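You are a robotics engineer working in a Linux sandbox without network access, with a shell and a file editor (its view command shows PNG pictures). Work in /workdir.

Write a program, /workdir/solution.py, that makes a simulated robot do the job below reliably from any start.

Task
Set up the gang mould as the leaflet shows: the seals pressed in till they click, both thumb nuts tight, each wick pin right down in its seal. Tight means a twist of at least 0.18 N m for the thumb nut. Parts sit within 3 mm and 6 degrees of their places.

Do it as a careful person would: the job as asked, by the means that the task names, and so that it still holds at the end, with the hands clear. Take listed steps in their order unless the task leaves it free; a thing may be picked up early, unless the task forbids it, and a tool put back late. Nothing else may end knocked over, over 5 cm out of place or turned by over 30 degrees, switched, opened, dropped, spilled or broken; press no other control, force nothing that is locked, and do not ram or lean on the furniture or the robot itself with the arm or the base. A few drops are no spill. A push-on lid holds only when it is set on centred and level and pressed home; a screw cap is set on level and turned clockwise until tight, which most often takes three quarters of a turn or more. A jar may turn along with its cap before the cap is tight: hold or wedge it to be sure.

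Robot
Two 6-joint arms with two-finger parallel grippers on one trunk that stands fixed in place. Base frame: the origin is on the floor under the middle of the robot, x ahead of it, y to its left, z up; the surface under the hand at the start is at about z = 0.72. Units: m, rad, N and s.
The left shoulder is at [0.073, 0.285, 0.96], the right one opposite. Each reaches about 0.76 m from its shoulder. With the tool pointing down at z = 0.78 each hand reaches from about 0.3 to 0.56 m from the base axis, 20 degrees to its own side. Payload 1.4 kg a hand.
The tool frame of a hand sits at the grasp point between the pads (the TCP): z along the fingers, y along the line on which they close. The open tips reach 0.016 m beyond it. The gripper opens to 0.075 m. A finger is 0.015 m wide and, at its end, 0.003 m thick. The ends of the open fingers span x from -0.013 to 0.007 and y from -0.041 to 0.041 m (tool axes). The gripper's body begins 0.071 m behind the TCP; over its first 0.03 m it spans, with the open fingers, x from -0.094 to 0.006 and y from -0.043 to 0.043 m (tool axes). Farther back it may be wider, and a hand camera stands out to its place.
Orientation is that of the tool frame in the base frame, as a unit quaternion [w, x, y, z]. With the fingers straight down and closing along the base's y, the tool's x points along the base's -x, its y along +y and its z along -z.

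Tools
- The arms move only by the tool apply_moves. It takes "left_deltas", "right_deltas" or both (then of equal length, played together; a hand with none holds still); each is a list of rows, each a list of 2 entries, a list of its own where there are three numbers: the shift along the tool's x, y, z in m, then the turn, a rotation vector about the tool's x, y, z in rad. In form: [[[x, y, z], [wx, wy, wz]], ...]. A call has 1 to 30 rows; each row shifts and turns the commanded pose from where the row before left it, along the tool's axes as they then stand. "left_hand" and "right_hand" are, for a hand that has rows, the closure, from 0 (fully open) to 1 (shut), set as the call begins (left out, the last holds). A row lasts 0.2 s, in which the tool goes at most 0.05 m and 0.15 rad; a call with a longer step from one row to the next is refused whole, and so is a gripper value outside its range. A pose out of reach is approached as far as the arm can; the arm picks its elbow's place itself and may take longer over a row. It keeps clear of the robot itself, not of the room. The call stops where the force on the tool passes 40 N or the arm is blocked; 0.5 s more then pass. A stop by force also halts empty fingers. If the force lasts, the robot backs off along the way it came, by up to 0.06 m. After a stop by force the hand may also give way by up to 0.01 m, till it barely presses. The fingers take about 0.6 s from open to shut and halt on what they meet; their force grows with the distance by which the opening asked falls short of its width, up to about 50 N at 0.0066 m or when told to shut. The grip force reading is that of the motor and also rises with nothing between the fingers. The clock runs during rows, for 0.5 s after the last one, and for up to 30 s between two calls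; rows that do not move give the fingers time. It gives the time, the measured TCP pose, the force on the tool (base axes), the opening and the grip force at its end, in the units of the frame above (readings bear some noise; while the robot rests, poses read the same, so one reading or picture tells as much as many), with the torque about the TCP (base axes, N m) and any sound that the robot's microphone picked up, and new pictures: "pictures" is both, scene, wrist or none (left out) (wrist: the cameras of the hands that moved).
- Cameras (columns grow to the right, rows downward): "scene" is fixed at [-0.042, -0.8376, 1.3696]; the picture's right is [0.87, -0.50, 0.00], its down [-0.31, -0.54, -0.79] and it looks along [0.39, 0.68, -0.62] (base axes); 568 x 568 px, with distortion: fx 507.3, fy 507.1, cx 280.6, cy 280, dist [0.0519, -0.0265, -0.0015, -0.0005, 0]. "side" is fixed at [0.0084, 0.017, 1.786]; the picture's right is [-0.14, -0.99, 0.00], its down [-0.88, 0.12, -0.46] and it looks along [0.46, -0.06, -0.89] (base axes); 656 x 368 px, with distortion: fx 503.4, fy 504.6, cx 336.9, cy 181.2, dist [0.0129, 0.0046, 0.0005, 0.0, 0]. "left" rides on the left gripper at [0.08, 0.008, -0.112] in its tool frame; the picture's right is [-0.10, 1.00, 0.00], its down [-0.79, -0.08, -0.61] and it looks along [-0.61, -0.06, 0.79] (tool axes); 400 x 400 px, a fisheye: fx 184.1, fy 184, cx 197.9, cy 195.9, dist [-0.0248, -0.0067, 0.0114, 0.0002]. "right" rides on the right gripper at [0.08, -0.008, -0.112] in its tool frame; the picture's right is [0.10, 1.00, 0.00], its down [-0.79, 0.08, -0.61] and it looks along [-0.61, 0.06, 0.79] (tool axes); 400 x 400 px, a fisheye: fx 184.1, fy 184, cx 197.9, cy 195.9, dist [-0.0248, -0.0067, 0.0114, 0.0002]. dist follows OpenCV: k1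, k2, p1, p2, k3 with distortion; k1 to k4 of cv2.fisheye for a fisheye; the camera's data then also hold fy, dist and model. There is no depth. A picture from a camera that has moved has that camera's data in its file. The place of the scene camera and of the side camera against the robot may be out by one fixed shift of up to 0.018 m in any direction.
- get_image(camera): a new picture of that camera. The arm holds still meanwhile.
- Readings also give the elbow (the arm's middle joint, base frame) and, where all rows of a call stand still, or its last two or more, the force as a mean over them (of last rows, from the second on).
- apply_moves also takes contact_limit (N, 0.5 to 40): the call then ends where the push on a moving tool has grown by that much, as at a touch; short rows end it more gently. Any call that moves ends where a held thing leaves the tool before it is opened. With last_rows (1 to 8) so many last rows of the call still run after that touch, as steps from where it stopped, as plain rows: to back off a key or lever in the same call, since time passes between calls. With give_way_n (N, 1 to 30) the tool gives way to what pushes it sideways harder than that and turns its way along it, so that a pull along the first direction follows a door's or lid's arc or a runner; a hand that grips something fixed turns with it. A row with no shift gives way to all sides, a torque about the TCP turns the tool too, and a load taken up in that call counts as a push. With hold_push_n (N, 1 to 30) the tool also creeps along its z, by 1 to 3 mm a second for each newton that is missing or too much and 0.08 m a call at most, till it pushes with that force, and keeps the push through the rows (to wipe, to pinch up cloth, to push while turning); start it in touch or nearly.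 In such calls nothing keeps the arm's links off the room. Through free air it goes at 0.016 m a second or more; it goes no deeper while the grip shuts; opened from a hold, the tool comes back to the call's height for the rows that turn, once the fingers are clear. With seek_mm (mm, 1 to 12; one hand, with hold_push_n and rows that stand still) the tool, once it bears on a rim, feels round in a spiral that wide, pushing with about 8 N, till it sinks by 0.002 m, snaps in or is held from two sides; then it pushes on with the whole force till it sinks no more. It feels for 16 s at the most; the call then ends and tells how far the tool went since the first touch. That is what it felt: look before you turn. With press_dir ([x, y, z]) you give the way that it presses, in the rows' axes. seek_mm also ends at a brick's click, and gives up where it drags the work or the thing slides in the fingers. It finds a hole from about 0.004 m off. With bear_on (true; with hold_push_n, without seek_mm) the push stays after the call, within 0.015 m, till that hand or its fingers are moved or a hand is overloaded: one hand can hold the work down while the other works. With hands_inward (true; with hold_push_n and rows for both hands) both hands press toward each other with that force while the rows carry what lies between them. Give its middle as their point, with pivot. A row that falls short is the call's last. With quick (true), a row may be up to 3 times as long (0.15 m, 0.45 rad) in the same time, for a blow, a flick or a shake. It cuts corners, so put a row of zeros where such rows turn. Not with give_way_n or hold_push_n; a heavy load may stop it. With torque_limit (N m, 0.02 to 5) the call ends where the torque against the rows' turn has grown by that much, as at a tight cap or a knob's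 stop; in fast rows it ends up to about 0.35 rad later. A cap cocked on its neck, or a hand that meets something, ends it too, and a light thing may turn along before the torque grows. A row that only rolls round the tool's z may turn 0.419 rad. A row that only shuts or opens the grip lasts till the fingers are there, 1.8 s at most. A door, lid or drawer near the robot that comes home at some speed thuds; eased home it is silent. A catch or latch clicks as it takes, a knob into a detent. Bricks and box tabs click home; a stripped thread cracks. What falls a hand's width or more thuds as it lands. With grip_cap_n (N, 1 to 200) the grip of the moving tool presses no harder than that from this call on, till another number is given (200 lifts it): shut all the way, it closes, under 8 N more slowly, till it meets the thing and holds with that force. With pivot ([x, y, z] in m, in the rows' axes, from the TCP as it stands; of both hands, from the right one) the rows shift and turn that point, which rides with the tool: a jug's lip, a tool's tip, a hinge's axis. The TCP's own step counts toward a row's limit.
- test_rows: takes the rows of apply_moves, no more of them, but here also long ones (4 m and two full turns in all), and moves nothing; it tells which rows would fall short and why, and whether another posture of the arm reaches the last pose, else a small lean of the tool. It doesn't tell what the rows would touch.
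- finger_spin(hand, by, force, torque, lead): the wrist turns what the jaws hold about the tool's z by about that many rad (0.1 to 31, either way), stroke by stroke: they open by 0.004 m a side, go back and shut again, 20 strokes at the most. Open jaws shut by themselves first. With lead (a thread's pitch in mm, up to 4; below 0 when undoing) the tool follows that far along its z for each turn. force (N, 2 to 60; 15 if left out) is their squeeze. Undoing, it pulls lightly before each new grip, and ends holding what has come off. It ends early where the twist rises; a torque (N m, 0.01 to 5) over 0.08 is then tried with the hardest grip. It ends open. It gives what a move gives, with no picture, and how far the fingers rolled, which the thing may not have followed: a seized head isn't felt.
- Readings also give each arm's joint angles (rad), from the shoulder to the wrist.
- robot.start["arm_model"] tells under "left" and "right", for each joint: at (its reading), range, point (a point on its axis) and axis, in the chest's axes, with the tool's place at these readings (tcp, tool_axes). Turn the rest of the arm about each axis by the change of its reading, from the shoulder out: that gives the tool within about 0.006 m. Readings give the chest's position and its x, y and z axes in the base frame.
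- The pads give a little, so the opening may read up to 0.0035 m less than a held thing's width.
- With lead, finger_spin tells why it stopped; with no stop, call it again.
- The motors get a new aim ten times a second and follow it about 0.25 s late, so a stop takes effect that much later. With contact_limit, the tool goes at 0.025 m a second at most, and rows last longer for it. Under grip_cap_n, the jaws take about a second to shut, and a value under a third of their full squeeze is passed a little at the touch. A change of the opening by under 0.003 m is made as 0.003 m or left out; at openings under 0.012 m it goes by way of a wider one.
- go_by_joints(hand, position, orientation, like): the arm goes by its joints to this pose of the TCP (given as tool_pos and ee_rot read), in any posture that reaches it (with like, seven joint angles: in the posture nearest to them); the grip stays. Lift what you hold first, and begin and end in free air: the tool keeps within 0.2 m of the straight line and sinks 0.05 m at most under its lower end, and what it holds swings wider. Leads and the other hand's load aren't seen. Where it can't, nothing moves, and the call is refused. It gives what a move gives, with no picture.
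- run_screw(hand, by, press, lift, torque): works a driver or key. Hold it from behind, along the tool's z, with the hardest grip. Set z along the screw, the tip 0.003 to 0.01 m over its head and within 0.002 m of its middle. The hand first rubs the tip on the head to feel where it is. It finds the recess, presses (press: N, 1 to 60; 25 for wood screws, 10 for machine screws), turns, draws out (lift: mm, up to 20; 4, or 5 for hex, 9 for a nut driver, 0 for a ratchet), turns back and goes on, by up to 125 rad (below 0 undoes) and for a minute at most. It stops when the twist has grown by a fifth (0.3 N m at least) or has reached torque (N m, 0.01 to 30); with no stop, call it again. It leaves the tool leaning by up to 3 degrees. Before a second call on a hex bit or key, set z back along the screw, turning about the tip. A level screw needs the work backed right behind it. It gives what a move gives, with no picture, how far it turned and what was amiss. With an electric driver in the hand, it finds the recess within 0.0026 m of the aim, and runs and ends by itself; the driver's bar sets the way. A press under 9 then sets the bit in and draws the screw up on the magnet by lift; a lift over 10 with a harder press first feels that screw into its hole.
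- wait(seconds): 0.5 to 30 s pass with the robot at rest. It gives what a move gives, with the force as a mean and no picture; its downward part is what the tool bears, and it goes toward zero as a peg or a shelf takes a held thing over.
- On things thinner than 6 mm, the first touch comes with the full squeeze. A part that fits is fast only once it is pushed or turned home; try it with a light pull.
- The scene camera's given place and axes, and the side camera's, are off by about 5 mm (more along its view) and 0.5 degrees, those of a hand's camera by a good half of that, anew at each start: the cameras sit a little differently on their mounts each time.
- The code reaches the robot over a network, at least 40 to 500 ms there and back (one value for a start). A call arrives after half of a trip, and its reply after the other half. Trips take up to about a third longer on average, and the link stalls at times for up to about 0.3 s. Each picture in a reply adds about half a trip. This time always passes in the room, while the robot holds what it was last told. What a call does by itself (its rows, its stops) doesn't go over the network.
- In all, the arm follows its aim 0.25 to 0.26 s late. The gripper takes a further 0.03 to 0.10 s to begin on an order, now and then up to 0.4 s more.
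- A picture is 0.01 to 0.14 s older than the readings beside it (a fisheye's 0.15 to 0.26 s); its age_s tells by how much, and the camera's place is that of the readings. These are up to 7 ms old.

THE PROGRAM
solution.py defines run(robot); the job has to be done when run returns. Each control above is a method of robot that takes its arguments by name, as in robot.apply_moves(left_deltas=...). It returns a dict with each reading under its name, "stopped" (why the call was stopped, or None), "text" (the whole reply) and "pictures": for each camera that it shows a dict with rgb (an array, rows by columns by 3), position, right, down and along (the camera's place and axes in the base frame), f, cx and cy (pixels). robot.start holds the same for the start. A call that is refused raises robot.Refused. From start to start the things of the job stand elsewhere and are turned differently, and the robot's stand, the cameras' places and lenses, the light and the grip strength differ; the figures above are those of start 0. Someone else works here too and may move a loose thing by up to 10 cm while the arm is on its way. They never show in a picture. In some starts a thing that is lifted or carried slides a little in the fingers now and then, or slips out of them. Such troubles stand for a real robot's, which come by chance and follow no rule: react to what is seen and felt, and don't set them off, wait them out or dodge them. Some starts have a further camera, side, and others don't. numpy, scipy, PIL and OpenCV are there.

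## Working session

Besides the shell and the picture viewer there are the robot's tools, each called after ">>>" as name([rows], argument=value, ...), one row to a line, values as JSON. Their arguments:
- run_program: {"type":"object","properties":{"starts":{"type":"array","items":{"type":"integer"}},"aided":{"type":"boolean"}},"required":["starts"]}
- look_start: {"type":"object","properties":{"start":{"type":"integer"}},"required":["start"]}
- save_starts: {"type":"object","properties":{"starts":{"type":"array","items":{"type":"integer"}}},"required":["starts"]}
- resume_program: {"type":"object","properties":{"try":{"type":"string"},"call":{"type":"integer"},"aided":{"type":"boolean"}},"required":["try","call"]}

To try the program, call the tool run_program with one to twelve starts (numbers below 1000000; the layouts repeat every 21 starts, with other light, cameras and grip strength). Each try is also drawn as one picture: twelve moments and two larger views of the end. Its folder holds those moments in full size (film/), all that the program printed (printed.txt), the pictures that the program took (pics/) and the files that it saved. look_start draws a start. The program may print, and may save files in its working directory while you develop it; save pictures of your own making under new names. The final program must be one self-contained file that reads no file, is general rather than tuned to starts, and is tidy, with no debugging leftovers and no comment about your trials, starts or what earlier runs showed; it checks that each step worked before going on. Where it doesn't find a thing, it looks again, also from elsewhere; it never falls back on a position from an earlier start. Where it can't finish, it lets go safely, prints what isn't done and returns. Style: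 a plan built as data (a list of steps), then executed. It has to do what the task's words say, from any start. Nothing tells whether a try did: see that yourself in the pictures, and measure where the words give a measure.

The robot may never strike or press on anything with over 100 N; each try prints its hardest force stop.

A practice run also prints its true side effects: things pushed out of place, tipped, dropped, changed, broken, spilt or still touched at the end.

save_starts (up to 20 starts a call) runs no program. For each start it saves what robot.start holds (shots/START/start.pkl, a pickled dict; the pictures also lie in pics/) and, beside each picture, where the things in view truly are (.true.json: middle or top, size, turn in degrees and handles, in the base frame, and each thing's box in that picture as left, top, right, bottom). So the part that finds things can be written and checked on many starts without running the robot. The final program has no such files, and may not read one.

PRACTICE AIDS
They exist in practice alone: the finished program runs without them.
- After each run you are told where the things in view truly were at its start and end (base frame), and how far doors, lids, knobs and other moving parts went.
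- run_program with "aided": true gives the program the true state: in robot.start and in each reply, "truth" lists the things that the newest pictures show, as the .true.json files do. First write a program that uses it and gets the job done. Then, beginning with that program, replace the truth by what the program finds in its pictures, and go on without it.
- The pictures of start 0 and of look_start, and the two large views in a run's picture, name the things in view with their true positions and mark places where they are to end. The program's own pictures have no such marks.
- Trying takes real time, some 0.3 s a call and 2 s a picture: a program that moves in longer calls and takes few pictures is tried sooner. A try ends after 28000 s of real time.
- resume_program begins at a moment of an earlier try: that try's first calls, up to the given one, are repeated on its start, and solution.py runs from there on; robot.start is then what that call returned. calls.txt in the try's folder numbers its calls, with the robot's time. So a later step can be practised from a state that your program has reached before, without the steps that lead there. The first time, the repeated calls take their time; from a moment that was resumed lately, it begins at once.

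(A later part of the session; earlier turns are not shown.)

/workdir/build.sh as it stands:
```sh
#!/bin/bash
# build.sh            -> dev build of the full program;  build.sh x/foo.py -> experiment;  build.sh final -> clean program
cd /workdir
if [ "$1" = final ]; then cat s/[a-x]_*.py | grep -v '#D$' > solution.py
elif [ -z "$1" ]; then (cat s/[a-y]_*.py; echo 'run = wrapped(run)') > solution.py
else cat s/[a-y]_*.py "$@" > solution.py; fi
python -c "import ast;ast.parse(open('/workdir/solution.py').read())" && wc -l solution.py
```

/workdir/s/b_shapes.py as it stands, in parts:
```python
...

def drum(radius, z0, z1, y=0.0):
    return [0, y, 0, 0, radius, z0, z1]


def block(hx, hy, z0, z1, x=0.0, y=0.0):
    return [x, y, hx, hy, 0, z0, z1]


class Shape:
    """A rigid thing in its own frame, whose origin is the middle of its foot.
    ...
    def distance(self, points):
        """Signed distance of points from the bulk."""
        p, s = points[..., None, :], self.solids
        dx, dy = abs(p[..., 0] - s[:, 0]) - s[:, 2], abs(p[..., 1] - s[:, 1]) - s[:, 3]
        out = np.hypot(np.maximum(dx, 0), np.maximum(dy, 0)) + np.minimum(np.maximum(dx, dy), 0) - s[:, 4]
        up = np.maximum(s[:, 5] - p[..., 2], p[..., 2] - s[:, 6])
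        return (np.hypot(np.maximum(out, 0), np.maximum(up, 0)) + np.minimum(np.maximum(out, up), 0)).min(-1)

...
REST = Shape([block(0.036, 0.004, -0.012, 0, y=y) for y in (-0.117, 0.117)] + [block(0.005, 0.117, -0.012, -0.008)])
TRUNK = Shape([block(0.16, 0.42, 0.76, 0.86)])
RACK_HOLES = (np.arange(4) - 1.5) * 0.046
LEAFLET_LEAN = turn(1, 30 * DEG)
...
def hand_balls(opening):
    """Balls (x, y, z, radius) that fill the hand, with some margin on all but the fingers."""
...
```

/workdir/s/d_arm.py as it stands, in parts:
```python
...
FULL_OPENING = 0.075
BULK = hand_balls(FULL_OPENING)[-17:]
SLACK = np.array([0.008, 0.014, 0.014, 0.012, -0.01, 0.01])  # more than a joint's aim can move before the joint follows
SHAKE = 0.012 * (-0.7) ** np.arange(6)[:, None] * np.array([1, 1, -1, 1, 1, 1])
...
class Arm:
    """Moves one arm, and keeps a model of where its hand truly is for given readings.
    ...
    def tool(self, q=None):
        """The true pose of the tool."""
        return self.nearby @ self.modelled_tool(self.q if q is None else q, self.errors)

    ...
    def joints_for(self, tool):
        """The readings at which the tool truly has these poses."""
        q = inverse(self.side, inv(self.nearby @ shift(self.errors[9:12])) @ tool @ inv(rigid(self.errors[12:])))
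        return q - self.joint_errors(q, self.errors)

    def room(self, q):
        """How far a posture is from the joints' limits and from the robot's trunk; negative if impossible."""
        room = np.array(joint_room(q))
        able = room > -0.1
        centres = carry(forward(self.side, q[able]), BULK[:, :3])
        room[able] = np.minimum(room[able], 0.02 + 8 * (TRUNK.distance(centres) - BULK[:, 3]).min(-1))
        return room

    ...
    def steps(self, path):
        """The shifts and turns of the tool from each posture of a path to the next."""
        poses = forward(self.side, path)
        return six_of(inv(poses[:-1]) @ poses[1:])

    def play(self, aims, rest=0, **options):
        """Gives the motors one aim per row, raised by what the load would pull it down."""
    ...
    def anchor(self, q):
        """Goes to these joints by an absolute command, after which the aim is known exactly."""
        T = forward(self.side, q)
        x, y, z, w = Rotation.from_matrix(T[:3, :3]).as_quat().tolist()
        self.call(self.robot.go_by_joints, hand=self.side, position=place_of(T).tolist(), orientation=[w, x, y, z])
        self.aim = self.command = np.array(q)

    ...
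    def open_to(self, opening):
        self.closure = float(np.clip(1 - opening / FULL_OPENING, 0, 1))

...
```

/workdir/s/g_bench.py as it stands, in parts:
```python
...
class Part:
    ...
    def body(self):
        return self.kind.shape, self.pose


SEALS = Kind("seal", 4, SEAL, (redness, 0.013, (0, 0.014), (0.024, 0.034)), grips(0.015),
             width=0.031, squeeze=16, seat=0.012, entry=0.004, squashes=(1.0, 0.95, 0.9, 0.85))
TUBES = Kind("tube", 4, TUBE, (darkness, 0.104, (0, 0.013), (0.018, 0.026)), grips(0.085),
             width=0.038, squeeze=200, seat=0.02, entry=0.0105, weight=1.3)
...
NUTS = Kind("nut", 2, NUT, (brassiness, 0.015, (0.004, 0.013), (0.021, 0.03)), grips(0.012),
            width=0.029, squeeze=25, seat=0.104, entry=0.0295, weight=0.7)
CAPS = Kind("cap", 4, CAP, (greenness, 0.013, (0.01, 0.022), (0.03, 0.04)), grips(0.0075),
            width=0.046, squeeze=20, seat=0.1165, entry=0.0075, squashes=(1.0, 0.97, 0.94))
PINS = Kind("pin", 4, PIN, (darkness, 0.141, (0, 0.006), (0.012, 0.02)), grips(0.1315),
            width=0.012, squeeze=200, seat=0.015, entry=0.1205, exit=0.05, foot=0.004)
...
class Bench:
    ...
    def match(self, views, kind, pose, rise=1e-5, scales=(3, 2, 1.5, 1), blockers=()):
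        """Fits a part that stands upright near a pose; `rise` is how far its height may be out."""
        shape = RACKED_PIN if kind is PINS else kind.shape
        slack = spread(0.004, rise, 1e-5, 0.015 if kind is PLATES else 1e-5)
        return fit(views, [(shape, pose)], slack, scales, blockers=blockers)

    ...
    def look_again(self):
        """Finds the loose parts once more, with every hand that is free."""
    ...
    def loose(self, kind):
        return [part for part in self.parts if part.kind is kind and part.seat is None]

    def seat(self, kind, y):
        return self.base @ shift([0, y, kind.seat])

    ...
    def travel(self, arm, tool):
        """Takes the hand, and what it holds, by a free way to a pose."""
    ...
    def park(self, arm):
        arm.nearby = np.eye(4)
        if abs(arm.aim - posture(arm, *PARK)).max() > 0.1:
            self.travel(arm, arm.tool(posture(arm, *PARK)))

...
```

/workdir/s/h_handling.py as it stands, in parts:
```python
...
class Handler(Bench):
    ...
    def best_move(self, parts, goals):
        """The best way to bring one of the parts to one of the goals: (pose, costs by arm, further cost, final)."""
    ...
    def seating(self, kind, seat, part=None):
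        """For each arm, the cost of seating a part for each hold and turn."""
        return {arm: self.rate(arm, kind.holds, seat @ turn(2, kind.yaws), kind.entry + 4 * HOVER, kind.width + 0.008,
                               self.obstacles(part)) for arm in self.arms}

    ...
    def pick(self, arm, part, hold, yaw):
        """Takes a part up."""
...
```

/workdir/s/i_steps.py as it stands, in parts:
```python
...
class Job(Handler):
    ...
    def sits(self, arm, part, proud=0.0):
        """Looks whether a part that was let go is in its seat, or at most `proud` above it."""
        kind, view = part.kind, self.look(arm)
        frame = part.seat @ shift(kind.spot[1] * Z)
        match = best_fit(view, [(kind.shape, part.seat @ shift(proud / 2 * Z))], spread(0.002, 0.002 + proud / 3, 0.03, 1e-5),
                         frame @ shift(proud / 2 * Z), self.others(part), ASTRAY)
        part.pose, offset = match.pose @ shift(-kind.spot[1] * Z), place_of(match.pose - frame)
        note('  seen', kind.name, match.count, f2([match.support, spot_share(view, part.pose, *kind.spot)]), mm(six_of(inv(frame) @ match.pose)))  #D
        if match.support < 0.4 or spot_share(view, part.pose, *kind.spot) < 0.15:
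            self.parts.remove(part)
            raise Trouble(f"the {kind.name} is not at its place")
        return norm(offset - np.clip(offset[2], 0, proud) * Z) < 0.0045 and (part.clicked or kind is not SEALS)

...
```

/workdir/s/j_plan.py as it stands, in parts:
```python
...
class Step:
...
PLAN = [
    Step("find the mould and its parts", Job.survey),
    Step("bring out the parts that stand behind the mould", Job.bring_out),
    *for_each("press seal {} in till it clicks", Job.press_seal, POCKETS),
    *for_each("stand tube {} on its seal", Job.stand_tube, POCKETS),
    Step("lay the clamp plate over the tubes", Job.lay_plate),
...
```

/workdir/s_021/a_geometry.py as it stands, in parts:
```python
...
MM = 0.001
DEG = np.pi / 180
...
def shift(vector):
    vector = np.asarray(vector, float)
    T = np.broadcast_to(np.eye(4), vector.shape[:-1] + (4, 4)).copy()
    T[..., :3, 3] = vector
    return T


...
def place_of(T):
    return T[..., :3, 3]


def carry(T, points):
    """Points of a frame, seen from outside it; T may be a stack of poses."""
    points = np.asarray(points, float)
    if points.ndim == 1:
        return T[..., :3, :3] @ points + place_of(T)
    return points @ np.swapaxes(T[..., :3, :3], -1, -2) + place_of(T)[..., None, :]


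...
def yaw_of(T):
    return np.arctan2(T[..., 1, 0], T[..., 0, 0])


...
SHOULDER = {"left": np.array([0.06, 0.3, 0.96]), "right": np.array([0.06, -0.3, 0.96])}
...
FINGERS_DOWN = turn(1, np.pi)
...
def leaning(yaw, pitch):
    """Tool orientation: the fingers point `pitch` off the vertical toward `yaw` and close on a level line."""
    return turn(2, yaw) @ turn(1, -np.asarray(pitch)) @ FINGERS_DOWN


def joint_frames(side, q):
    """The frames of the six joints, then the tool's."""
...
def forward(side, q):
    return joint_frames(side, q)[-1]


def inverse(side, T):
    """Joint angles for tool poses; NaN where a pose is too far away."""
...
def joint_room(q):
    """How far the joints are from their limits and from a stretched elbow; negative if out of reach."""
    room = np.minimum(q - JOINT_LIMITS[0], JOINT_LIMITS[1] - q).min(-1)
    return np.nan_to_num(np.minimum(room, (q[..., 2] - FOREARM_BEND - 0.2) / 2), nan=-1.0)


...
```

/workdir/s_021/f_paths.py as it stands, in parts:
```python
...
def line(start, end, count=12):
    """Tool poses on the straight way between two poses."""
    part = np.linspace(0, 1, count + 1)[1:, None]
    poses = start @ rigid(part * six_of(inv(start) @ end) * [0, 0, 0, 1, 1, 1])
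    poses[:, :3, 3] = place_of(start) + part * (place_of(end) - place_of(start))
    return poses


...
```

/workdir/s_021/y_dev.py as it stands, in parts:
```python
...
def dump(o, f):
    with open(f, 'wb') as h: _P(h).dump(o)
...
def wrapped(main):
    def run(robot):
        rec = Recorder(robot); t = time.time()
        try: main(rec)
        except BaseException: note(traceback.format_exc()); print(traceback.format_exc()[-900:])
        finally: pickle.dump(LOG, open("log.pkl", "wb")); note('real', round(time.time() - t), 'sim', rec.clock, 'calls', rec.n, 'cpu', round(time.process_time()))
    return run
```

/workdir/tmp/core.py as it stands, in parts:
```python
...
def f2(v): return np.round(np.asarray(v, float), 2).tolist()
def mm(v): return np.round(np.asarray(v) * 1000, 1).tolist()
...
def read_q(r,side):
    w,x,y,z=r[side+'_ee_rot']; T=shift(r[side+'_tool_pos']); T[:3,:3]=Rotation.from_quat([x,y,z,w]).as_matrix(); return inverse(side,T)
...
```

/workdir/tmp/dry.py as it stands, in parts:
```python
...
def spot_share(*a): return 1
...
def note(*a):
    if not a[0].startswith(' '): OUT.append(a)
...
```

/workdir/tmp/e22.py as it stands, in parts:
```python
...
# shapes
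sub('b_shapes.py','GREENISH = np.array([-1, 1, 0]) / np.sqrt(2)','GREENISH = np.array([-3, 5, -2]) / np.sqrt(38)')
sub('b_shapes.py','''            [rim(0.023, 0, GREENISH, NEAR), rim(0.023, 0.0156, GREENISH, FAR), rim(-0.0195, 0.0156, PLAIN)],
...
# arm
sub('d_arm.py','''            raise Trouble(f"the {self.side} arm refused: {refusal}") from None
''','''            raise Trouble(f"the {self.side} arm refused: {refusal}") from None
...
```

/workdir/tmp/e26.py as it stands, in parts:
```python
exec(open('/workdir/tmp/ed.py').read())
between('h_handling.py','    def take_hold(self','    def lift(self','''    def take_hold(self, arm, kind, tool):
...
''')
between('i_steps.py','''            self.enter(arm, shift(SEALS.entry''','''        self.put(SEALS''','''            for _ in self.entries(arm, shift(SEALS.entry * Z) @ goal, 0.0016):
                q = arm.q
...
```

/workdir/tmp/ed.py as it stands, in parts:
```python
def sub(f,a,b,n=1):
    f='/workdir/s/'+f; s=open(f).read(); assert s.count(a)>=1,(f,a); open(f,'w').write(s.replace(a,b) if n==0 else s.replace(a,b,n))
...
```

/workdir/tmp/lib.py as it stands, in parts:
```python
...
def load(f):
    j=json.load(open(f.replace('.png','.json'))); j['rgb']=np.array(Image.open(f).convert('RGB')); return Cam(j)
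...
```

```bash
cd /workdir && python - <<'E'
exec(open('/workdir/tmp/core.py').read())
L=pickle.load(open('runs/023_start110/log.pkl','rb'))
for i in range(525,553):
    n,kw,r=L[i]
    if 'right_deltas' not in kw: continue
    q=read_q(r,'right'); F=joint_frames('right',q)
    if 'out of reach' in r['text']:
        print(i,len(kw['right_deltas']),f2(q),r['right_tool_pos'],'elbow',r['right_elbow'],'j4',mm(place_of(F[3])),'j5',mm(place_of(F[4])), 'z',f2(F[-1][:3,2]),'x',f2(F[-1][:3,0]))
        c=carry(F[-1],BULK[:,:3]); print('   bulk',mm(TRUNK.distance(c)-BULK[:,3]))
print(L[526][2]['text'][:1500])
E
grep -l "robot's body" runs/*/notes.txt
```

```text
526 9 [1.11, 0.66, 1.76, 0.75, 0.0, 0.27] [0.2224, 0.001, 0.7863] elbow [0.1409, -0.137, 1.169] j4 [233.6, 48.1, 1025.8] j5 [233.0, 46.8, 951.8] z [-0.01, -0.02, -1.0] x [-0.19, -0.98, 0.02]
   bulk [89.5, 57.4, 25.6, 82.9, 50.8, 19.3, 76.1, 44.2, 12.9, 50.3, 78.2, 111.7, 143.2, 89.0, 56.8, 55.4, 38.7]
531 2 [1.12, 0.6, 1.71, 0.86, -0.01, 0.27] [0.2226, 0.0, 0.8167] elbow [0.1341, -0.1472, 1.1772] j4 [231.6, 51.0, 1055.4] j5 [230.6, 48.9, 981.4] z [-0.0, -0.03, -1.0] x [-0.18, -0.98, 0.03]
   bulk [94.5, 64.7, 37.6, 89.0, 59.7, 34.0, 83.5, 54.8, 30.7, 68.8, 101.3, 137.0, 169.5, 110.8, 77.7, 79.1, 63.6]
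536 2 [1.12, 0.6, 1.7, 0.88, -0.01, 0.26] [0.2197, 0.0019, 0.8223] elbow [0.1329, -0.1479, 1.1781] j4 [229.5, 52.8, 1061.0] j5 [228.5, 50.7, 987.0] z [-0.0, -0.03, -1.0] x [-0.19, -0.98, 0.03]
   bulk [94.5, 65.6, 40.1, 89.0, 60.7, 36.8, 83.5, 56.0, 34.0, 71.6, 105.2, 141.3, 174.1, 114.7, 80.6, 82.4, 66.9]
541 5 [1.13, 0.61, 1.67, 0.89, -0.01, 0.26] [0.2198, 0.0062, 0.8236] elbow [0.1329, -0.146, 1.1771] j4 [229.7, 57.5, 1062.2] j5 [228.6, 55.3, 988.2] z [-0.0, -0.04, -1.0] x [-0.18, -0.98, 0.04]
   bulk [94.9, 66.1, 40.9, 89.6, 61.4, 37.8, 84.2, 56.9, 35.2, 72.7, 106.3, 142.5, 175.4, 115.7, 81.9, 83.8, 68.5]
546 5 [1.13, 0.6, 1.67, 0.9, -0.01, 0.25] [0.2189, 0.0067, 0.826] elbow [0.1332, -0.147, 1.178] j4 [229.0, 57.0, 1064.8] j5 [228.0, 55.0, 990.8] z [-0.01, -0.03, -1.0] x [-0.19, -0.98, 0.03]
   bulk [95.4, 67.1, 42.7, 90.1, 62.4, 39.6, 84.7, 57.9, 37.0, 74.3, 108.3, 144.7, 177.7, 117.9, 83.4, 85.3, 69.9]
551 5 [1.13, 0.6, 1.66, 0.92, -0.01, 0.26] [0.2178, 0.0067, 0.829] elbow [0.132, -0.1471, 1.178] j4 [228.8, 58.7, 1067.4] j5 [227.6, 56.1, 993.5] z [-0.01, -0.04, -1.0] x [-0.18, -0.98, 0.04]
   bulk [95.6, 67.7, 44.0, 90.5, 63.4, 41.4, 85.5, 59.3, 39.4, 76.1, 110.5, 147.1, 180.1, 119.7, 85.7, 88.1, 73.0]
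clock: 1168.9
left_tool_pos: [0.2695, 0.3597, 0.9807]
left_ee_rot: [0.001, -0.002, 1.0, 0.003]
left_wrist_force: [0.2, 1.1, -0.8]
left_moment: [0.05, 0.01, 0.0]
left_gripper_width: 0.0413
left_grasp_force: 0.0
left_joint angles: [-0.229, -0.047, 0.0, 1.868, 1.318, 1.574, -0.225]
left_elbow: [0.0671, 0.302, 1.2241]
right_tool_pos: [0.2224, 0.001, 0.7863]
right_ee_rot: [-0.01, -0.636, 0.772, -0.002]
right_wrist_force: [0.9, 0.5, 1.4]
right_moment: [0.02, 0.02, 0.03]
right_gripper_width: 0.0657
right_grasp_force: 0.0
right_joint angles: [1.108, 0.66, 0.0, 1.754, 0.749, 1.566, -0.271]
right_elbow: [0.1409, -0.137, 1.169]
right hand out of reach, approached as far as the arm can: row 9 (row 9: the arm would meet the robot's body; short by 0.007 m and 0.017 rad)
right joints allow a turn about the tool's z of: [2.443, 0.0]
chest position: [-0.0001, 0.0001, 0.9601]
chest axes: [[1.0, 0.0, 0.0], [0.0, 1.0, 0.0], [0.0, 0.0, 1.0]]
runs/023_start110/notes.txt
```

View /workdir/runs/023_start110/film.png

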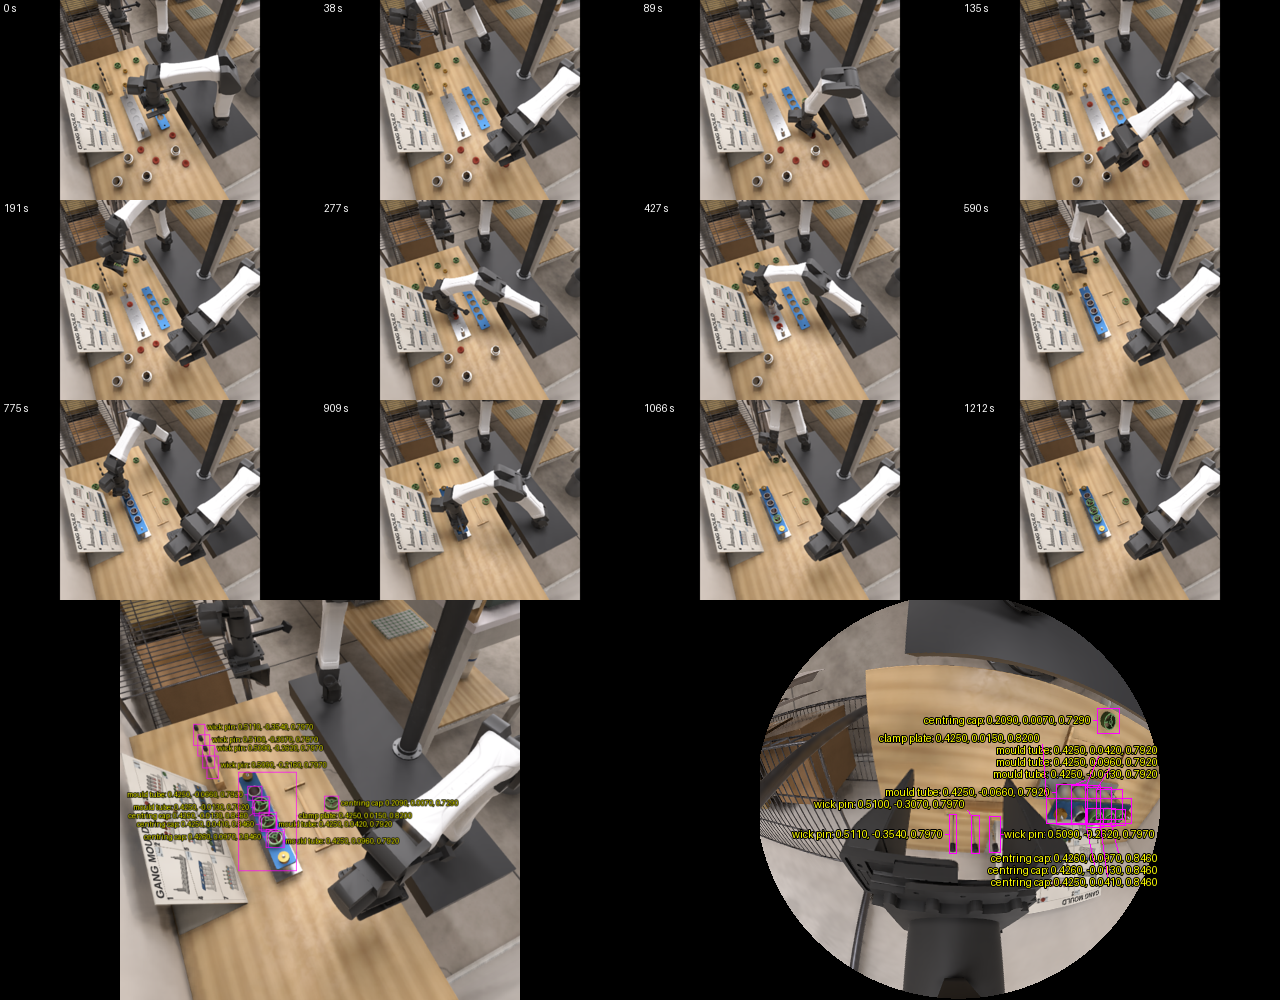

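```bash
cd /workdir && cat > x/exp_body.py <<'E'
def run(robot):
    arm=Arm(robot,'right'); arm.anchor(inverse('right',shift([.36,-.2,.9])@leaning(0.3,0.1)))
    rng=np.random.default_rng(int(robot.start['right_tool_pos'][0]*1e4)); out=[]
    t0=time.time()
    while len(out)<500 and time.time()-t0<400:
        T=shift([rng.uniform(.17,.3),rng.uniform(-.45,.12),rng.uniform(.73,.95)])@leaning(rng.uniform(-140,140)*DEG,rng.uniform(-40,60)*DEG)
        q=inverse('right',T)
        if not joint_room(q)>.03: continue
        d=(TRUNK.distance(carry(T,BULK[:,:3]))-BULK[:,3]).min()
        if not -.015<d<.09: continue
        W=shift([.09,0,.02])@T; qw=inverse('right',W)
        if not joint_room(qw)>.03: continue
        path=np.vstack([np.linspace(arm.aim,qw,5),np.linspace(qw,q,10)[1:]])
        r=robot.test_rows(right_deltas=arm.steps(path).reshape(-1,2,3).tolist())
        out.append((path,r['text']))
    pickle.dump(out,open('body.pkl','wb')); print(out[0][1][:500])
E
./build.sh x/exp_body.py
```

```text
1926 solution.py
```

>>> run_program(starts=[110,9])

```text
start 110: the program ran to its end; ended at 145 s after 501 calls; force stops 0; side effects: none; picture: runs/024_start110/film.png
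truly, at the start (base frame, m): mould tube middle [0.313, 0.32, 0.772], turned -6.0 degrees; centring cap middle [0.209, 0.007, 0.729], turned -64.0 degrees; wick pin middle [0.509, -0.216, 0.797], turned -90.0 degrees; mould tube middle [0.62, 0.327, 0.772], turned 43.0 degrees; centring cap middle [0.392, -0.415, 0.729], turned -99.0 degrees; wick pin middle [0.509, -0.262, 0.797], turned -90.0 degrees; mould tube middle [0.541, 0.254, 0.772], turned 22.0 degrees; centring cap middle [0.586, -0.296, 0.729], turned -82.0 degrees; wick pin middle [0.51, -0.307, 0.797], turned -90.0 degrees; mould tube middle [0.49, 0.366, 0.772], turned 179.0 degrees; centring cap middle [0.251, -0.407, 0.729], turned 135.0 degrees; wick pin middle [0.511, -0.354, 0.797], turned -90.0 degrees; clamp plate middle [0.29, 0.015, 0.736], turned -90.0 degrees; tip seal middle [0.274, 0.225, 0.729], turned -71.0 degrees; tip seal middle [0.282, 0.388, 0.729], turned -28.0 degrees; tip seal middle [0.47, 0.222, 0.729], turned 122.0 degrees
truly, at the end (base frame, m): mould tube middle [0.313, 0.32, 0.772], turned -6.0 degrees; centring cap middle [0.209, 0.007, 0.729], turned -64.0 degrees; wick pin middle [0.509, -0.216, 0.797], turned -90.0 degrees; mould tube middle [0.62, 0.327, 0.772], turned 43.0 degrees; centring cap middle [0.392, -0.415, 0.729], turned -99.0 degrees; wick pin middle [0.509, -0.262, 0.797], turned -90.0 degrees; mould tube middle [0.541, 0.254, 0.772], turned 22.0 degrees; centring cap middle [0.586, -0.296, 0.729], turned -82.0 degrees; wick pin middle [0.51, -0.307, 0.797], turned -90.0 degrees; mould tube middle [0.49, 0.366, 0.772], turned 179.0 degrees; centring cap middle [0.251, -0.407, 0.729], turned 135.0 degrees; wick pin middle [0.511, -0.354, 0.797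], turned -90.0 degrees; clamp plate middle [0.29, 0.015, 0.736], turned -90.0 degrees; tip seal middle [0.274, 0.225, 0.729], turned -71.0 degrees; tip seal middle [0.282, 0.388, 0.729], turned -28.0 degrees; tip seal middle [0.47, 0.222, 0.729], turned 122.0 degrees
right hand would fall short: row 7, 8, 9, 10, 11, 12, 13 (row 7: the arm would meet the robot's body; short by 0.013 m and 0.0 rad; no clear posture reaches the last pose from here)

start 9: the program ran to its end; ended at 171 s after 501 calls; force stops 0; side effects: none; picture: runs/024_start9/film.png
truly, at the start (base frame, m): mould tube middle [0.404, 0.394, 0.772], turned 115.0 degrees; centring cap middle [0.636, -0.354, 0.729], turned 35.0 degrees; wick pin middle [0.559, -0.266, 0.797], turned -90.0 degrees; mould tube middle [0.335, 0.217, 0.772], turned -16.0 degrees; centring cap middle [0.486, -0.396, 0.729], turned -82.0 degrees; wick pin middle [0.559, -0.312, 0.797], turned -90.0 degrees; mould tube middle [0.5, 0.3, 0.772], turned -168.0 degrees; centring cap middle [0.263, -0.065, 0.729], turned -88.0 degrees; wick pin middle [0.56, -0.357, 0.797], turned -90.0 degrees; mould tube middle [0.689, 0.257, 0.772], turned 151.0 degrees; centring cap middle [0.402, -0.477, 0.729], turned 43.0 degrees; wick pin middle [0.561, -0.404, 0.797], turned -90.0 degrees; clamp plate middle [0.34, -0.035, 0.736], turned -90.0 degrees; tip seal middle [0.266, 0.09, 0.729], turned -69.0 degrees; tip seal middle [0.306, 0.341, 0.729], turned 119.0 degrees; tip seal middle [0.468, 0.211, 0.729], turned -86.0 degrees
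truly, at the end (base frame, m): mould tube middle [0.404, 0.394, 0.772], turned 115.0 degrees; centring cap middle [0.636, -0.354, 0.729], turned 35.0 degrees; wick pin middle [0.559, -0.266, 0.797], turned -90.0 degrees; mould tube middle [0.335, 0.217, 0.772], turned -16.0 degrees; centring cap middle [0.486, -0.396, 0.729], turned -82.0 degrees; wick pin middle [0.559, -0.312, 0.797], turned -90.0 degrees; mould tube middle [0.5, 0.3, 0.772], turned -168.0 degrees; centring cap middle [0.263, -0.065, 0.729], turned -88.0 degrees; wick pin middle [0.56, -0.357, 0.797], turned -90.0 degrees; mould tube middle [0.689, 0.257, 0.772], turned 151.0 degrees; centring cap middle [0.402, -0.477, 0.729], turned 43.0 degrees; wick pin middle [0.561, -0.404, 0.797], turned -90.0 degrees; clamp plate middle [0.34, -0.035, 0.736], turned -90.0 degrees; tip seal middle [0.266, 0.09, 0.729], turned -69.0 degrees; tip seal middle [0.306, 0.341, 0.729], turned 119.0 degrees; tip seal middle [0.468, 0.211, 0.729], turned -86.0 degrees
right hand would fall short: row 3, 4, 5, 6, 7, 8, 9, 10, 11, 12, 13 (row 3: the arm would meet the other arm; short by 0.035 m and 0.105 rad; no clear posture reaches the last pose from here; it does with the tool turned by [-0.262, 0.07, 0.0] rad about the base axes)
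```

```bash
cd /workdir && cat > tmp/body.py <<'E'
exec(open('/workdir/tmp/core.py').read())
import re,collections
D=sum([pickle.load(open(f,'rb')) for f in glob.glob('runs/024_*/body.pkl')],[])
print(collections.Counter(re.sub(r'[-0-9.]+','',t)[:60] if 'short' not in t else re.search(r'\(row \d+: ([^;]*)',t).group(1) for p,t in D))
good=[];bad=[]
for p,t in D:
    m=re.search(r'\(row (\d+): ([^;]*)',t)
    if not m: good+=list(p[4:]); continue
    k=int(m.group(1)); good+=list(p[4:k])
    if 'body' in m.group(2): bad.append(p[k])
good=np.array(good);bad=np.array(bad); print(len(good),len(bad))
pickle.dump((good,bad),open('tmp/body.pkl','wb'))
def d(q): return (TRUNK.distance(carry(forward('right',q),BULK[:,:3]))-BULK[:,3]).min(-1)
print('good',np.percentile(d(good),[0,1,5,20])*1000,'bad',np.percentile(d(bad),[5,50,70,80,90,95,100])*1000)
for q in bad[np.argsort(-d(bad))][:25]:
    T=forward('right',q); F=joint_frames('right',q)
    print(mm(d(q)),mm(place_of(T)),'yaw',round(float(yaw_of(T@FINGERS_DOWN))/DEG),'pitch',round(np.arcsin(-T[2,0])/DEG),'cam',mm(carry(T,[.088,0,-.118])),'j5',mm(place_of(F[4])),'j4',mm(place_of(F[3])))
E
python tmp/body.py
```

```text
Counter({'every row is in reach': 642, "the arm would meet the robot's body": 223, 'the arm would meet the other arm': 135})
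8145 223
good [-14.3607  -2.2708  14.9087  43.6147] bad [ -6.0176  19.6009  38.3982  48.3928  67.1402  76.8969 104.3756]
104.4 [255.8, -327.3, 929.3] yaw -16 pitch 28 cam [127.8, -289.6, 991.4] j5 [217.2, -315.9, 1096.6] j4 [182.7, -312.4, 1161.9]
101.1 [257.1, -297.0, 933.5] yaw -8 pitch 32 cam [121.9, -277.0, 988.1] j5 [208.2, -289.8, 1098.2] j4 [170.3, -292.4, 1161.7]
100.8 [233.2, -274.1, 887.9] yaw -4 pitch 11 cam [125.4, -266.3, 987.8] j5 [246.0, -275.0, 1059.5] j4 [232.8, -276.8, 1132.3]
96.1 [259.2, -238.0, 956.3] yaw 8 pitch 43 cam [115.8, -258.0, 983.1] j5 [179.3, -249.4, 1108.2] j4 [133.9, -268.7, 1163.4]
94.0 [251.7, -313.9, 899.6] yaw -6 pitch 20 cam [129.7, -301.5, 981.0] j5 [237.1, -312.5, 1071.0] j4 [212.2, -310.7, 1140.7]
92.5 [210.7, -250.2, 893.4] yaw -112 pitch -3 cam [241.3, -175.5, 1016.5] j5 [190.3, -300.1, 1056.8] j4 [188.6, -300.1, 1130.8]
92.2 [230.2, -309.9, 941.1] yaw -135 pitch -31 cam [240.7, -299.5, 1087.6] j5 [143.2, -397.3, 1061.1] j4 [145.6, -400.0, 1135.0]
87.6 [176.4, -301.2, 883.5] yaw 68 pitch 0 cam [143.2, -383.8, 1000.8] j5 [192.2, -261.7, 1050.2] j4 [191.9, -261.8, 1124.2]
82.9 [188.9, -271.5, 911.1] yaw 41 pitch 30 cam [86.5, -359.3, 969.9] j5 [155.3, -300.3, 1077.4] j4 [125.9, -300.2, 1145.3]
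82.9 [234.5, -286.1, 868.5] yaw 1 pitch 10 cam [127.7, -288.4, 969.9] j5 [249.6, -285.8, 1039.9] j4 [237.1, -286.7, 1112.8]
77.4 [191.9, -398.7, 861.3] yaw -31 pitch -39 cam [196.7, -401.5, 1008.4] j5 [310.9, -469.8, 963.1] j4 [349.3, -495.8, 1020.8]
77.0 [250.0, -380.5, 896.0] yaw -35 pitch 26 cam [143.4, -305.1, 964.0] j5 [223.3, -361.6, 1064.9] j4 [194.0, -350.6, 1132.0]
75.6 [273.5, -348.8, 942.2] yaw -20 pitch 45 cam [136.6, -298.6, 962.6] j5 [191.5, -318.7, 1090.4] j4 [140.0, -311.4, 1143.1]
74.7 [193.3, -306.8, 871.7] yaw 77 pitch 15 cam [167.4, -419.9, 962.2] j5 [193.0, -308.2, 1043.7] j4 [189.7, -308.0, 1117.6]
74.3 [194.7, -420.9, 869.7] yaw -86 pitch 1 cam [189.1, -330.5, 985.7] j5 [197.2, -461.2, 1036.9] j4 [196.3, -460.2, 1110.9]
74.2 [213.6, -295.6, 850.9] yaw -9 pitch -1 cam [129.7, -281.7, 971.0] j5 [261.0, -303.5, 1016.1] j4 [262.8, -303.5, 1090.0]
73.5 [232.0, -200.5, 897.9] yaw 9 pitch 28 cam [100.5, -222.0, 960.5] j5 [193.0, -207.0, 1065.3] j4 [166.6, -225.4, 1132.0]
73.3 [202.9, -432.9, 875.9] yaw -51 pitch 18 cam [127.6, -338.7, 960.3] j5 [196.3, -424.7, 1047.6] j4 [179.4, -409.2, 1118.0]
73.0 [194.2, -383.7, 874.8] yaw -58 pitch -27 cam [181.4, -362.9, 1019.9] j5 [254.8, -481.5, 1002.6] j4 [278.8, -503.9, 1068.9]
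70.7 [194.9, -215.2, 880.3] yaw 50 pitch 22 cam [114.8, -311.4, 957.7] j5 [182.0, -230.7, 1051.1] j4 [159.7, -243.4, 1120.5]
69.8 [187.2, -84.0, 866.3] yaw 52 pitch 13 cam [118.3, -173.4, 960.7] j5 [189.9, -80.5, 1038.2] j4 [181.2, -95.2, 1110.3]
69.7 [219.8, -290.2, 899.7] yaw 134 pitch -21 cam [247.6, -319.0, 1041.3] j5 [150.0, -217.9, 1039.2] j4 [149.4, -218.5, 1113.2]
67.2 [198.3, -300.9, 864.7] yaw 65 pitch 16 cam [148.7, -406.8, 954.2] j5 [197.0, -303.7, 1036.7] j4 [188.6, -303.5, 1110.3]
66.8 [187.7, 9.0, 863.6] yaw 41 pitch 15 cam [100.4, -66.3, 955.1] j5 [187.6, 9.0, 1035.6] j4 [181.1, -6.8, 1107.6]
64.8 [191.9, -394.5, 857.9] yaw -42 pitch -10 cam [141.6, -349.8, 988.9] j5 [244.8, -441.6, 1014.7] j4 [254.5, -449.0, 1087.7]
```

```bash
cd /workdir && cat > tmp/body2.py <<'E'
exec(open('/workdir/tmp/core.py').read())
from scipy.optimize import least_squares
good,bad=pickle.load(open('tmp/body.pkl','rb'))
Tg,Tb=forward('right',good),forward('right',bad)
def model(p,T):
    sh=Shape([block(p[0],p[1],p[2],p[3]),[p[4],-.3,0,0,p[5],.8,p[6]]])
    balls=p[7:].reshape(-1,4); balls=np.vstack([balls,balls*[1,-1,1,1]])
    return (sh.distance(carry(T,balls[:,:3]))-balls[:,3]).min(-1)
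p0=np.r_[.16,.42,.76,.86,.06,.04,1.0, .088,0,-.118,.03, -.044,0,-.125,.05, -.044,0,-.2,.05, -.044,.033,-.086,.03, 0,.035,0,.01, -.044,0,-.24,.04]
keep=model(p0,Tg)<.05; Tg=Tg[keep]; print(len(Tg))
def res(p): return np.r_[np.minimum(model(p,Tg),0),np.maximum(model(p,Tb),0),.03*(p-p0)]
best=None
rng=np.random.default_rng(0)
for k in range(4):
    r=least_squares(res,p0+(k>0)*.01*rng.normal(size=len(p0)),max_nfev=40)
    print(r.cost); 
    if best is None or r.cost<best.cost: best=r
p=best.x; print(mm(p[:7])); print(np.array(mm(p[7:].reshape(-1,4))))
print('good',np.percentile(model(p,Tg),[0,1,5,20])*1000,'bad',np.percentile(model(p,Tb),[5,50,70,80,90,95,100])*1000)
q=np.array([1.11, 0.66, 1.76, 0.75, 0.0, 0.27]); print(model(p,forward('right',q)),model(p,forward('right',np.array([1.13, 0.6, 1.66, 0.92, -0.01, 0.26]))))
E
python tmp/body2.py
```

```text
2901
0.001420050019737518
0.001300332503426121
0.001251376304407857
0.0006147264493330228
[149.2, 420.0, 798.4, 851.4, 44.5, 54.9, 1039.6]
[[  97.7    9.  -126.1   20. ]
 [ -25.   -25.5  -55.9   55.2]
 [ -70.4   14.6 -224.2   56.9]
 [ -90.5   62.8  -57.8   15.1]
 [  -4.5   30.7    1.7   29.5]
 [ -47.1    0.3 -242.7   36.6]]
good [-11.0774  -1.204    3.8451  14.37  ] bad [-11.5613  -3.6342  -1.4867   0.3845   2.3601   3.6359   8.9839]
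-0.002453450982840673 0.0044888385964603345
```

```bash
cd /workdir && cat > tmp/body2.py <<'E'
exec(open('/workdir/tmp/core.py').read())
from scipy.optimize import least_squares
good,bad=pickle.load(open('tmp/body.pkl','rb'))
bad=np.vstack([bad,[1.11, 0.66, 1.76, 0.75, 0.0, 0.27],[1.13, 0.6, 1.66, 0.92, -0.01, 0.26],[1.12, 0.6, 1.7, 0.88, -0.01, 0.26]])
Tg,Tb=forward('right',good),forward('right',bad)
def model(p,T):
    sh=Shape([block(p[0],p[1],p[2],p[3]),[p[4],-.3,0,0,p[5],.8,p[6]]])
    balls=p[7:].reshape(-1,4); balls=np.vstack([balls,balls*[1,-1,1,1]])
    return (sh.distance(carry(T,balls[:,:3]))-balls[:,3]).min(-1)
p0=np.r_[.15,.42,.8,.85,.045,.055,1.04, .098,0,-.126,.025, -.025,.025,-.056,.055, -.05,0,-.22,.05, -.08,.05,-.06,.025, 0,.03,0,.03, -.044,0,-.14,.05]
keep=model(p0,Tg)<.03; Tg=Tg[keep]; print(len(Tg))
def res(p): return np.r_[np.minimum(model(p,Tg),0),2*np.maximum(model(p,Tb),0),.03*(p-p0)]
best=None
rng=np.random.default_rng(1)
for k in range(14):
    r=least_squares(res,(p0 if k<4 else best.x)+(k>0)*.008*rng.normal(size=len(p0)),max_nfev=40)
    if best is None or r.cost<best.cost: best=r
p=best.x; print(best.cost,mm(p[:7])); print(np.array(mm(p[7:].reshape(-1,4))))
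print('good',np.percentile(model(p,Tg),[0,1,5,20])*1000,'bad',np.percentile(model(p,Tb),[5,50,70,80,90,95,100])*1000)
print(model(p,Tb[-3:]))
E
time python tmp/body2.py
```

```text
1512
0.0008720714131005218 [146.0, 417.6, 797.8, 850.0, 48.9, 49.7, 1043.5]
[[  99.3  -11.2 -126.6   21.7]
 [  -7.5   44.8  -45.5   36.8]
 [ -59.4  -29.4 -225.8   37.8]
 [ -77.    54.7  -57.8   29.4]
 [  -4.8   31.1    3.3   32.5]
 [ -16.1    0.  -161.1   46.1]]
good [-13.927   -3.8871   0.0858   7.0931] bad [-12.3822  -4.8616  -2.9224  -1.1625   0.3742   1.3213   5.4653]
[-0.0034  0.0027 -0.0013]
real	0m30.575s
user	0m59.611s
sys	0m0.063s
```

```bash
cd /workdir && cp -r s s_023 && cat tmp/ed.py && cat > tmp/e27.py <<'E'
exec(open('/workdir/tmp/ed.py').read())
sub('b_shapes.py','TRUNK = Shape([block(0.16, 0.42, 0.76, 0.86)])\n','TRUNK = Shape([block(0.147, 0.42, 0.797, 0.851)] + [drum(0.05, 0.8, 1.044, y, x=0.049) for y in (-0.3, 0.3)])\n')
sub('b_shapes.py','''def drum(radius, z0, z1, y=0.0):
    return [0, y, 0, 0, radius, z0, z1]''','''def drum(radius, z0, z1, y=0.0, x=0.0):
    return [x, y, 0, 0, radius, z0, z1]''')
sub('d_arm.py','BULK = hand_balls(FULL_OPENING)[-17:]\n','''# The balls (x, y, z, radius) that the robot's own guard keeps off its trunk.
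GUARDED = MM * np.array([[x, s * y, z, radius] for s in (-1, 1) for x, y, z, radius in (
    (99, 11, -127, 22), (-8, 45, -46, 37), (-59, 29, -226, 38), (-77, 55, -58, 29), (-5, 31, 3, 33), (-16, 0, -161, 46))])
''')
sub('d_arm.py','''        centres = carry(forward(self.side, q[able]), BULK[:, :3])
        room[able] = np.minimum(room[able], 0.02 + 8 * (TRUNK.distance(centres) - BULK[:, 3]).min(-1))''','''        centres = carry(forward(self.side, q[able]), GUARDED[:, :3])
        room[able] = np.minimum(room[able], 8 * (TRUNK.distance(centres) - GUARDED[:, 3]).min(-1))''')
sub('i_steps.py','''        if match.support < 0.4 or spot_share(view, part.pose, *kind.spot) < 0.15:''','''        if match.support < (0.4 if spot_share(view, part.pose, *kind.spot) > 0.15 else 0.7):''')
E
python tmp/e27.py && ./build.sh && (timeout 550 python tmp/dry.py 0 1 5 9 11 12 > tmp/d1.txt 2>&1 &) ; sleep 1; timeout 550 python tmp/dry.py 16 19 20 8 3 7 > tmp/d2.txt 2>&1; sleep 10; cut -c1-700 tmp/d1.txt tmp/d2.txt
```

```text
def sub(f,a,b,n=1):
    f='/workdir/s/'+f; s=open(f).read(); assert s.count(a)>=1,(f,a); open(f,'w').write(s.replace(a,b) if n==0 else s.replace(a,b,n))
def between(f,a,b,new):
    "replaces from the start of a up to (not including) b; b=None: to the end"
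    f='/workdir/s/'+f; s=open(f).read(); i=s.index(a); j=len(s) if b is None else s.index(b,i+1); open(f,'w').write(s[:i]+new+s[j:])
1913 solution.py
0 832 21 sR0.3/5 sR0.5/20 sL0.6/20 sL0.5/0 tR0.1/5 tL1.1/30 tL0.7/25 tL0.9/30 pR0.3/5 nR0.1/5 nR1.1/30 cR0.6/20 cR0.4/10 cR0.3/10 cR1.2/10 pR1.2/30 pR0.9/25 pR0.7/25 pR0.7/25
1 845 24 ('out', 'cap', [inf, 1.4], [509.0, -67.0, 720.0], [355.0, -270.0, 720.0]) sL0.6/0 sL0.3/5 sL0.3/0 sL0.9/0 tL0.4/20 tL0.2/10 tL0.3/15 tL1.0/30 pL0.2/5 nR0.1/5 nR1.3/35 cR0.8/25 cR0.5/15 cR0.6/10 cR1.2/15 ('way', 1) pR1.5/35 pR1.0/30 pR0.7/25 pR0.5/20
5 827 24 sL0.5/0 sL0.3/5 sL0.2/0 sL0.8/5 tL0.4/20 tL0.2/10 tL0.3/15 tL0.7/25 pL0.2/5 nR0.1/5 nR1.3/35 cR0.8/25 cR0.7/15 cR1.0/15 cR3.1/10 pR1.5/35 pR1.0/30 pR0.7/25 pR0.5/20
9 886 26 sR0.2/5 sL0.6/20 sL0.5/15 sL0.4/0 tR1.0/30 tL0.7/25 tL0.5/20 tL1.7/40 pR0.4/10 nR0.1/5 nR1.4/35 cL0.5/15 cR0.6/20 cR0.7/10 ('drag', [1.21, 35.0, 0.0, -10.0], [560.0, -312.0, 724.0], [[76.0, -19.0, 0.0], [55.0, -140.0, 0.0], [-45.0, -150.0, 0.0]]) cR0.3/10 pR1.6/35 pR1.1/30 pR0.8/25 pR0.7/25
11 849 22 sR1.0/15 sL0.7/20 sL0.5/15 sL0.4/0 tL1.2/35 tL0.8/25 tL0.6/20 tL1.0/30 pR0.4/10 nR0.2/5 nR1.3/35 cL0.7/0 cR0.6/20 cR0.5/10 cR0.5/5 pR1.5/35 pR1.1/30 pR0.8/25 pR0.7/25
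12 843 22 sR0.6/0 sR0.7/20 sL0.6/20 sL0.5/0 tR1.4/35 tL1.1/30 tL0.7/25 tL0.7/25 pR0.3/5 nR0.1/5 nR1.0/30 cR0.6/20 cR0.5/10 cR0.4/5 cR2.3/45 ('way', 1) pR1.2/30 pR0.9/25 pR0.7/25 pR0.7/25
16 831 24 sL0.6/0 sL0.3/10 sL0.7/0 sL1.7/0 tL0.4/20 tL0.2/10 tL0.2/10 tL0.5/20 pL0.2/5 nR0.1/5 nR1.3/35 cL0.8/25 cR0.5/15 cR0.3/10 cR2.5/45 ('way', 1) pR1.5/35 pR1.0/30 pR0.7/25 pR0.5/20
19 882 24 sR0.5/10 sR0.3/10 sL1.0/30 sL1.9/35 tR0.3/15 tR1.3/35 tL1.1/30 tL0.9/30 pR0.3/5 nR0.1/5 nR0.6/20 cR0.4/15 cR0.4/5 cR0.4/5 ('drag', [1.68, 40.0, -10.0, -30.0], [560.0, -366.0, 724.0], [[86.0, 35.0, 0.0], [55.0, -140.0, 0.0], [-45.0, -150.0, 0.0]]) cR0.6/20 pR0.9/25 pR0.7/25 pR0.7/25 pR0.8/25
20 835 22 sR0.3/5 sR0.5/20 sL1.0/30 sR1.7/40 tR0.1/5 tR1.0/30 tL1.1/30 tL0.7/25 pR0.3/5 nR0.2/5 nR0.7/25 cR0.4/15 cR0.3/10 cR0.2/5 cR0.5/15 pR0.9/25 pR0.7/25 pR0.7/25 pR0.8/25
8 829 23 sL0.8/0 sL0.2/10 sL0.4/10 sL0.5/5 tL0.5/20 tL0.3/15 tL0.2/5 tL1.0/30 pL0.3/5 nR0.3/10 nL1.7/40 cL0.8/25 cR1.1/30 cR0.8/25 cR0.6/15 pR2.5/50 pR2.0/45 pR1.4/35 pR1.1/30
3 837 22 sL1.1/30 sL0.4/15 sL0.4/0 sL0.4/5 tR0.2/10 tL0.5/20 tL0.3/15 tL1.4/35 pL0.5/15 nR0.2/10 nR1.7/40 cL0.6/20 cR0.8/25 cR0.6/20 cR0.5/10 pR2.0/45 pR1.5/35 pR1.1/30 pR0.8/25
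7 880 25 sR0.6/0 sR0.6/20 sL1.0/30 sL1.9/30 tR0.5/20 tR1.3/35 tL1.1/30 tL2.9/55 pR0.3/5 nR0.1/5 nR1.1/30 cR0.4/15 cR0.3/10 cR0.2/5 ('drag', [2.54, 45.0, -10.0, -10.0], [560.0, -412.0, 724.0], [[133.0, 10.0, 0.0], [55.0, -140.0, 0.0], [-45.0, -150.0, 0.0]]) cR0.6/20 pR0.9/25 pR0.7/25 pR0.7/25 pR0.8/25
```

```bash
cd /workdir && cat > x/exp_drop.py <<'E'
def drop_some(job):
    rng=np.random.default_rng(int(job.robot.start['right_tool_pos'][0]*1e4))
    for kind,n in ((SEALS,3),(TUBES,2),(NUTS,2),(CAPS,3),(PINS,2)):
        for _ in range(n):
            try:
                parts=[p for p in job.loose(kind) if not getattr(p,'fell',0)]
                move=job.best_move(parts,[(job.seat(kind,0.027),job.seating(kind,job.seat(kind,0.027)),0,True)])
                if move.cost==np.inf: continue
                arm,part=move.arm,move.part
                job.pick(arm,part,move.hold,move.yaw)
                T=arm.tool(); s=np.sign(SHOULDER[arm.side][1])
                up=shift([0,0,rng.uniform(.03,.07)])@T
                if kind is PINS: up=shift([-.1,0,.01])@T
                job.travel(arm,up)
                goal=shift([rng.uniform(-.05,.0),-s*rng.uniform(0,.08),.05])@up
                path=arm.joints_for(line(up,goal,4))
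                arm.open_to(kind.width+.012); part.pose=arm.tool()@arm.hold; arm.part=None; arm.weight=0; part.fell=1
                job.parts.remove(part)
                arm.play(path)
                note('dropped',kind.name,mm(place_of(part.pose)))
            except Trouble as t:
                note('TROUBLE',t)
                for a in job.arms: a.part=None; a.weight=0
def high(job):
    for arm in job.arms: job.park(arm)
    job.look_again()
PLAN[1:]=[Step('drop',drop_some),Step('look',high)]
run = wrapped(run)
E
./build.sh x/exp_drop.py
```

```text
1940 solution.py
```

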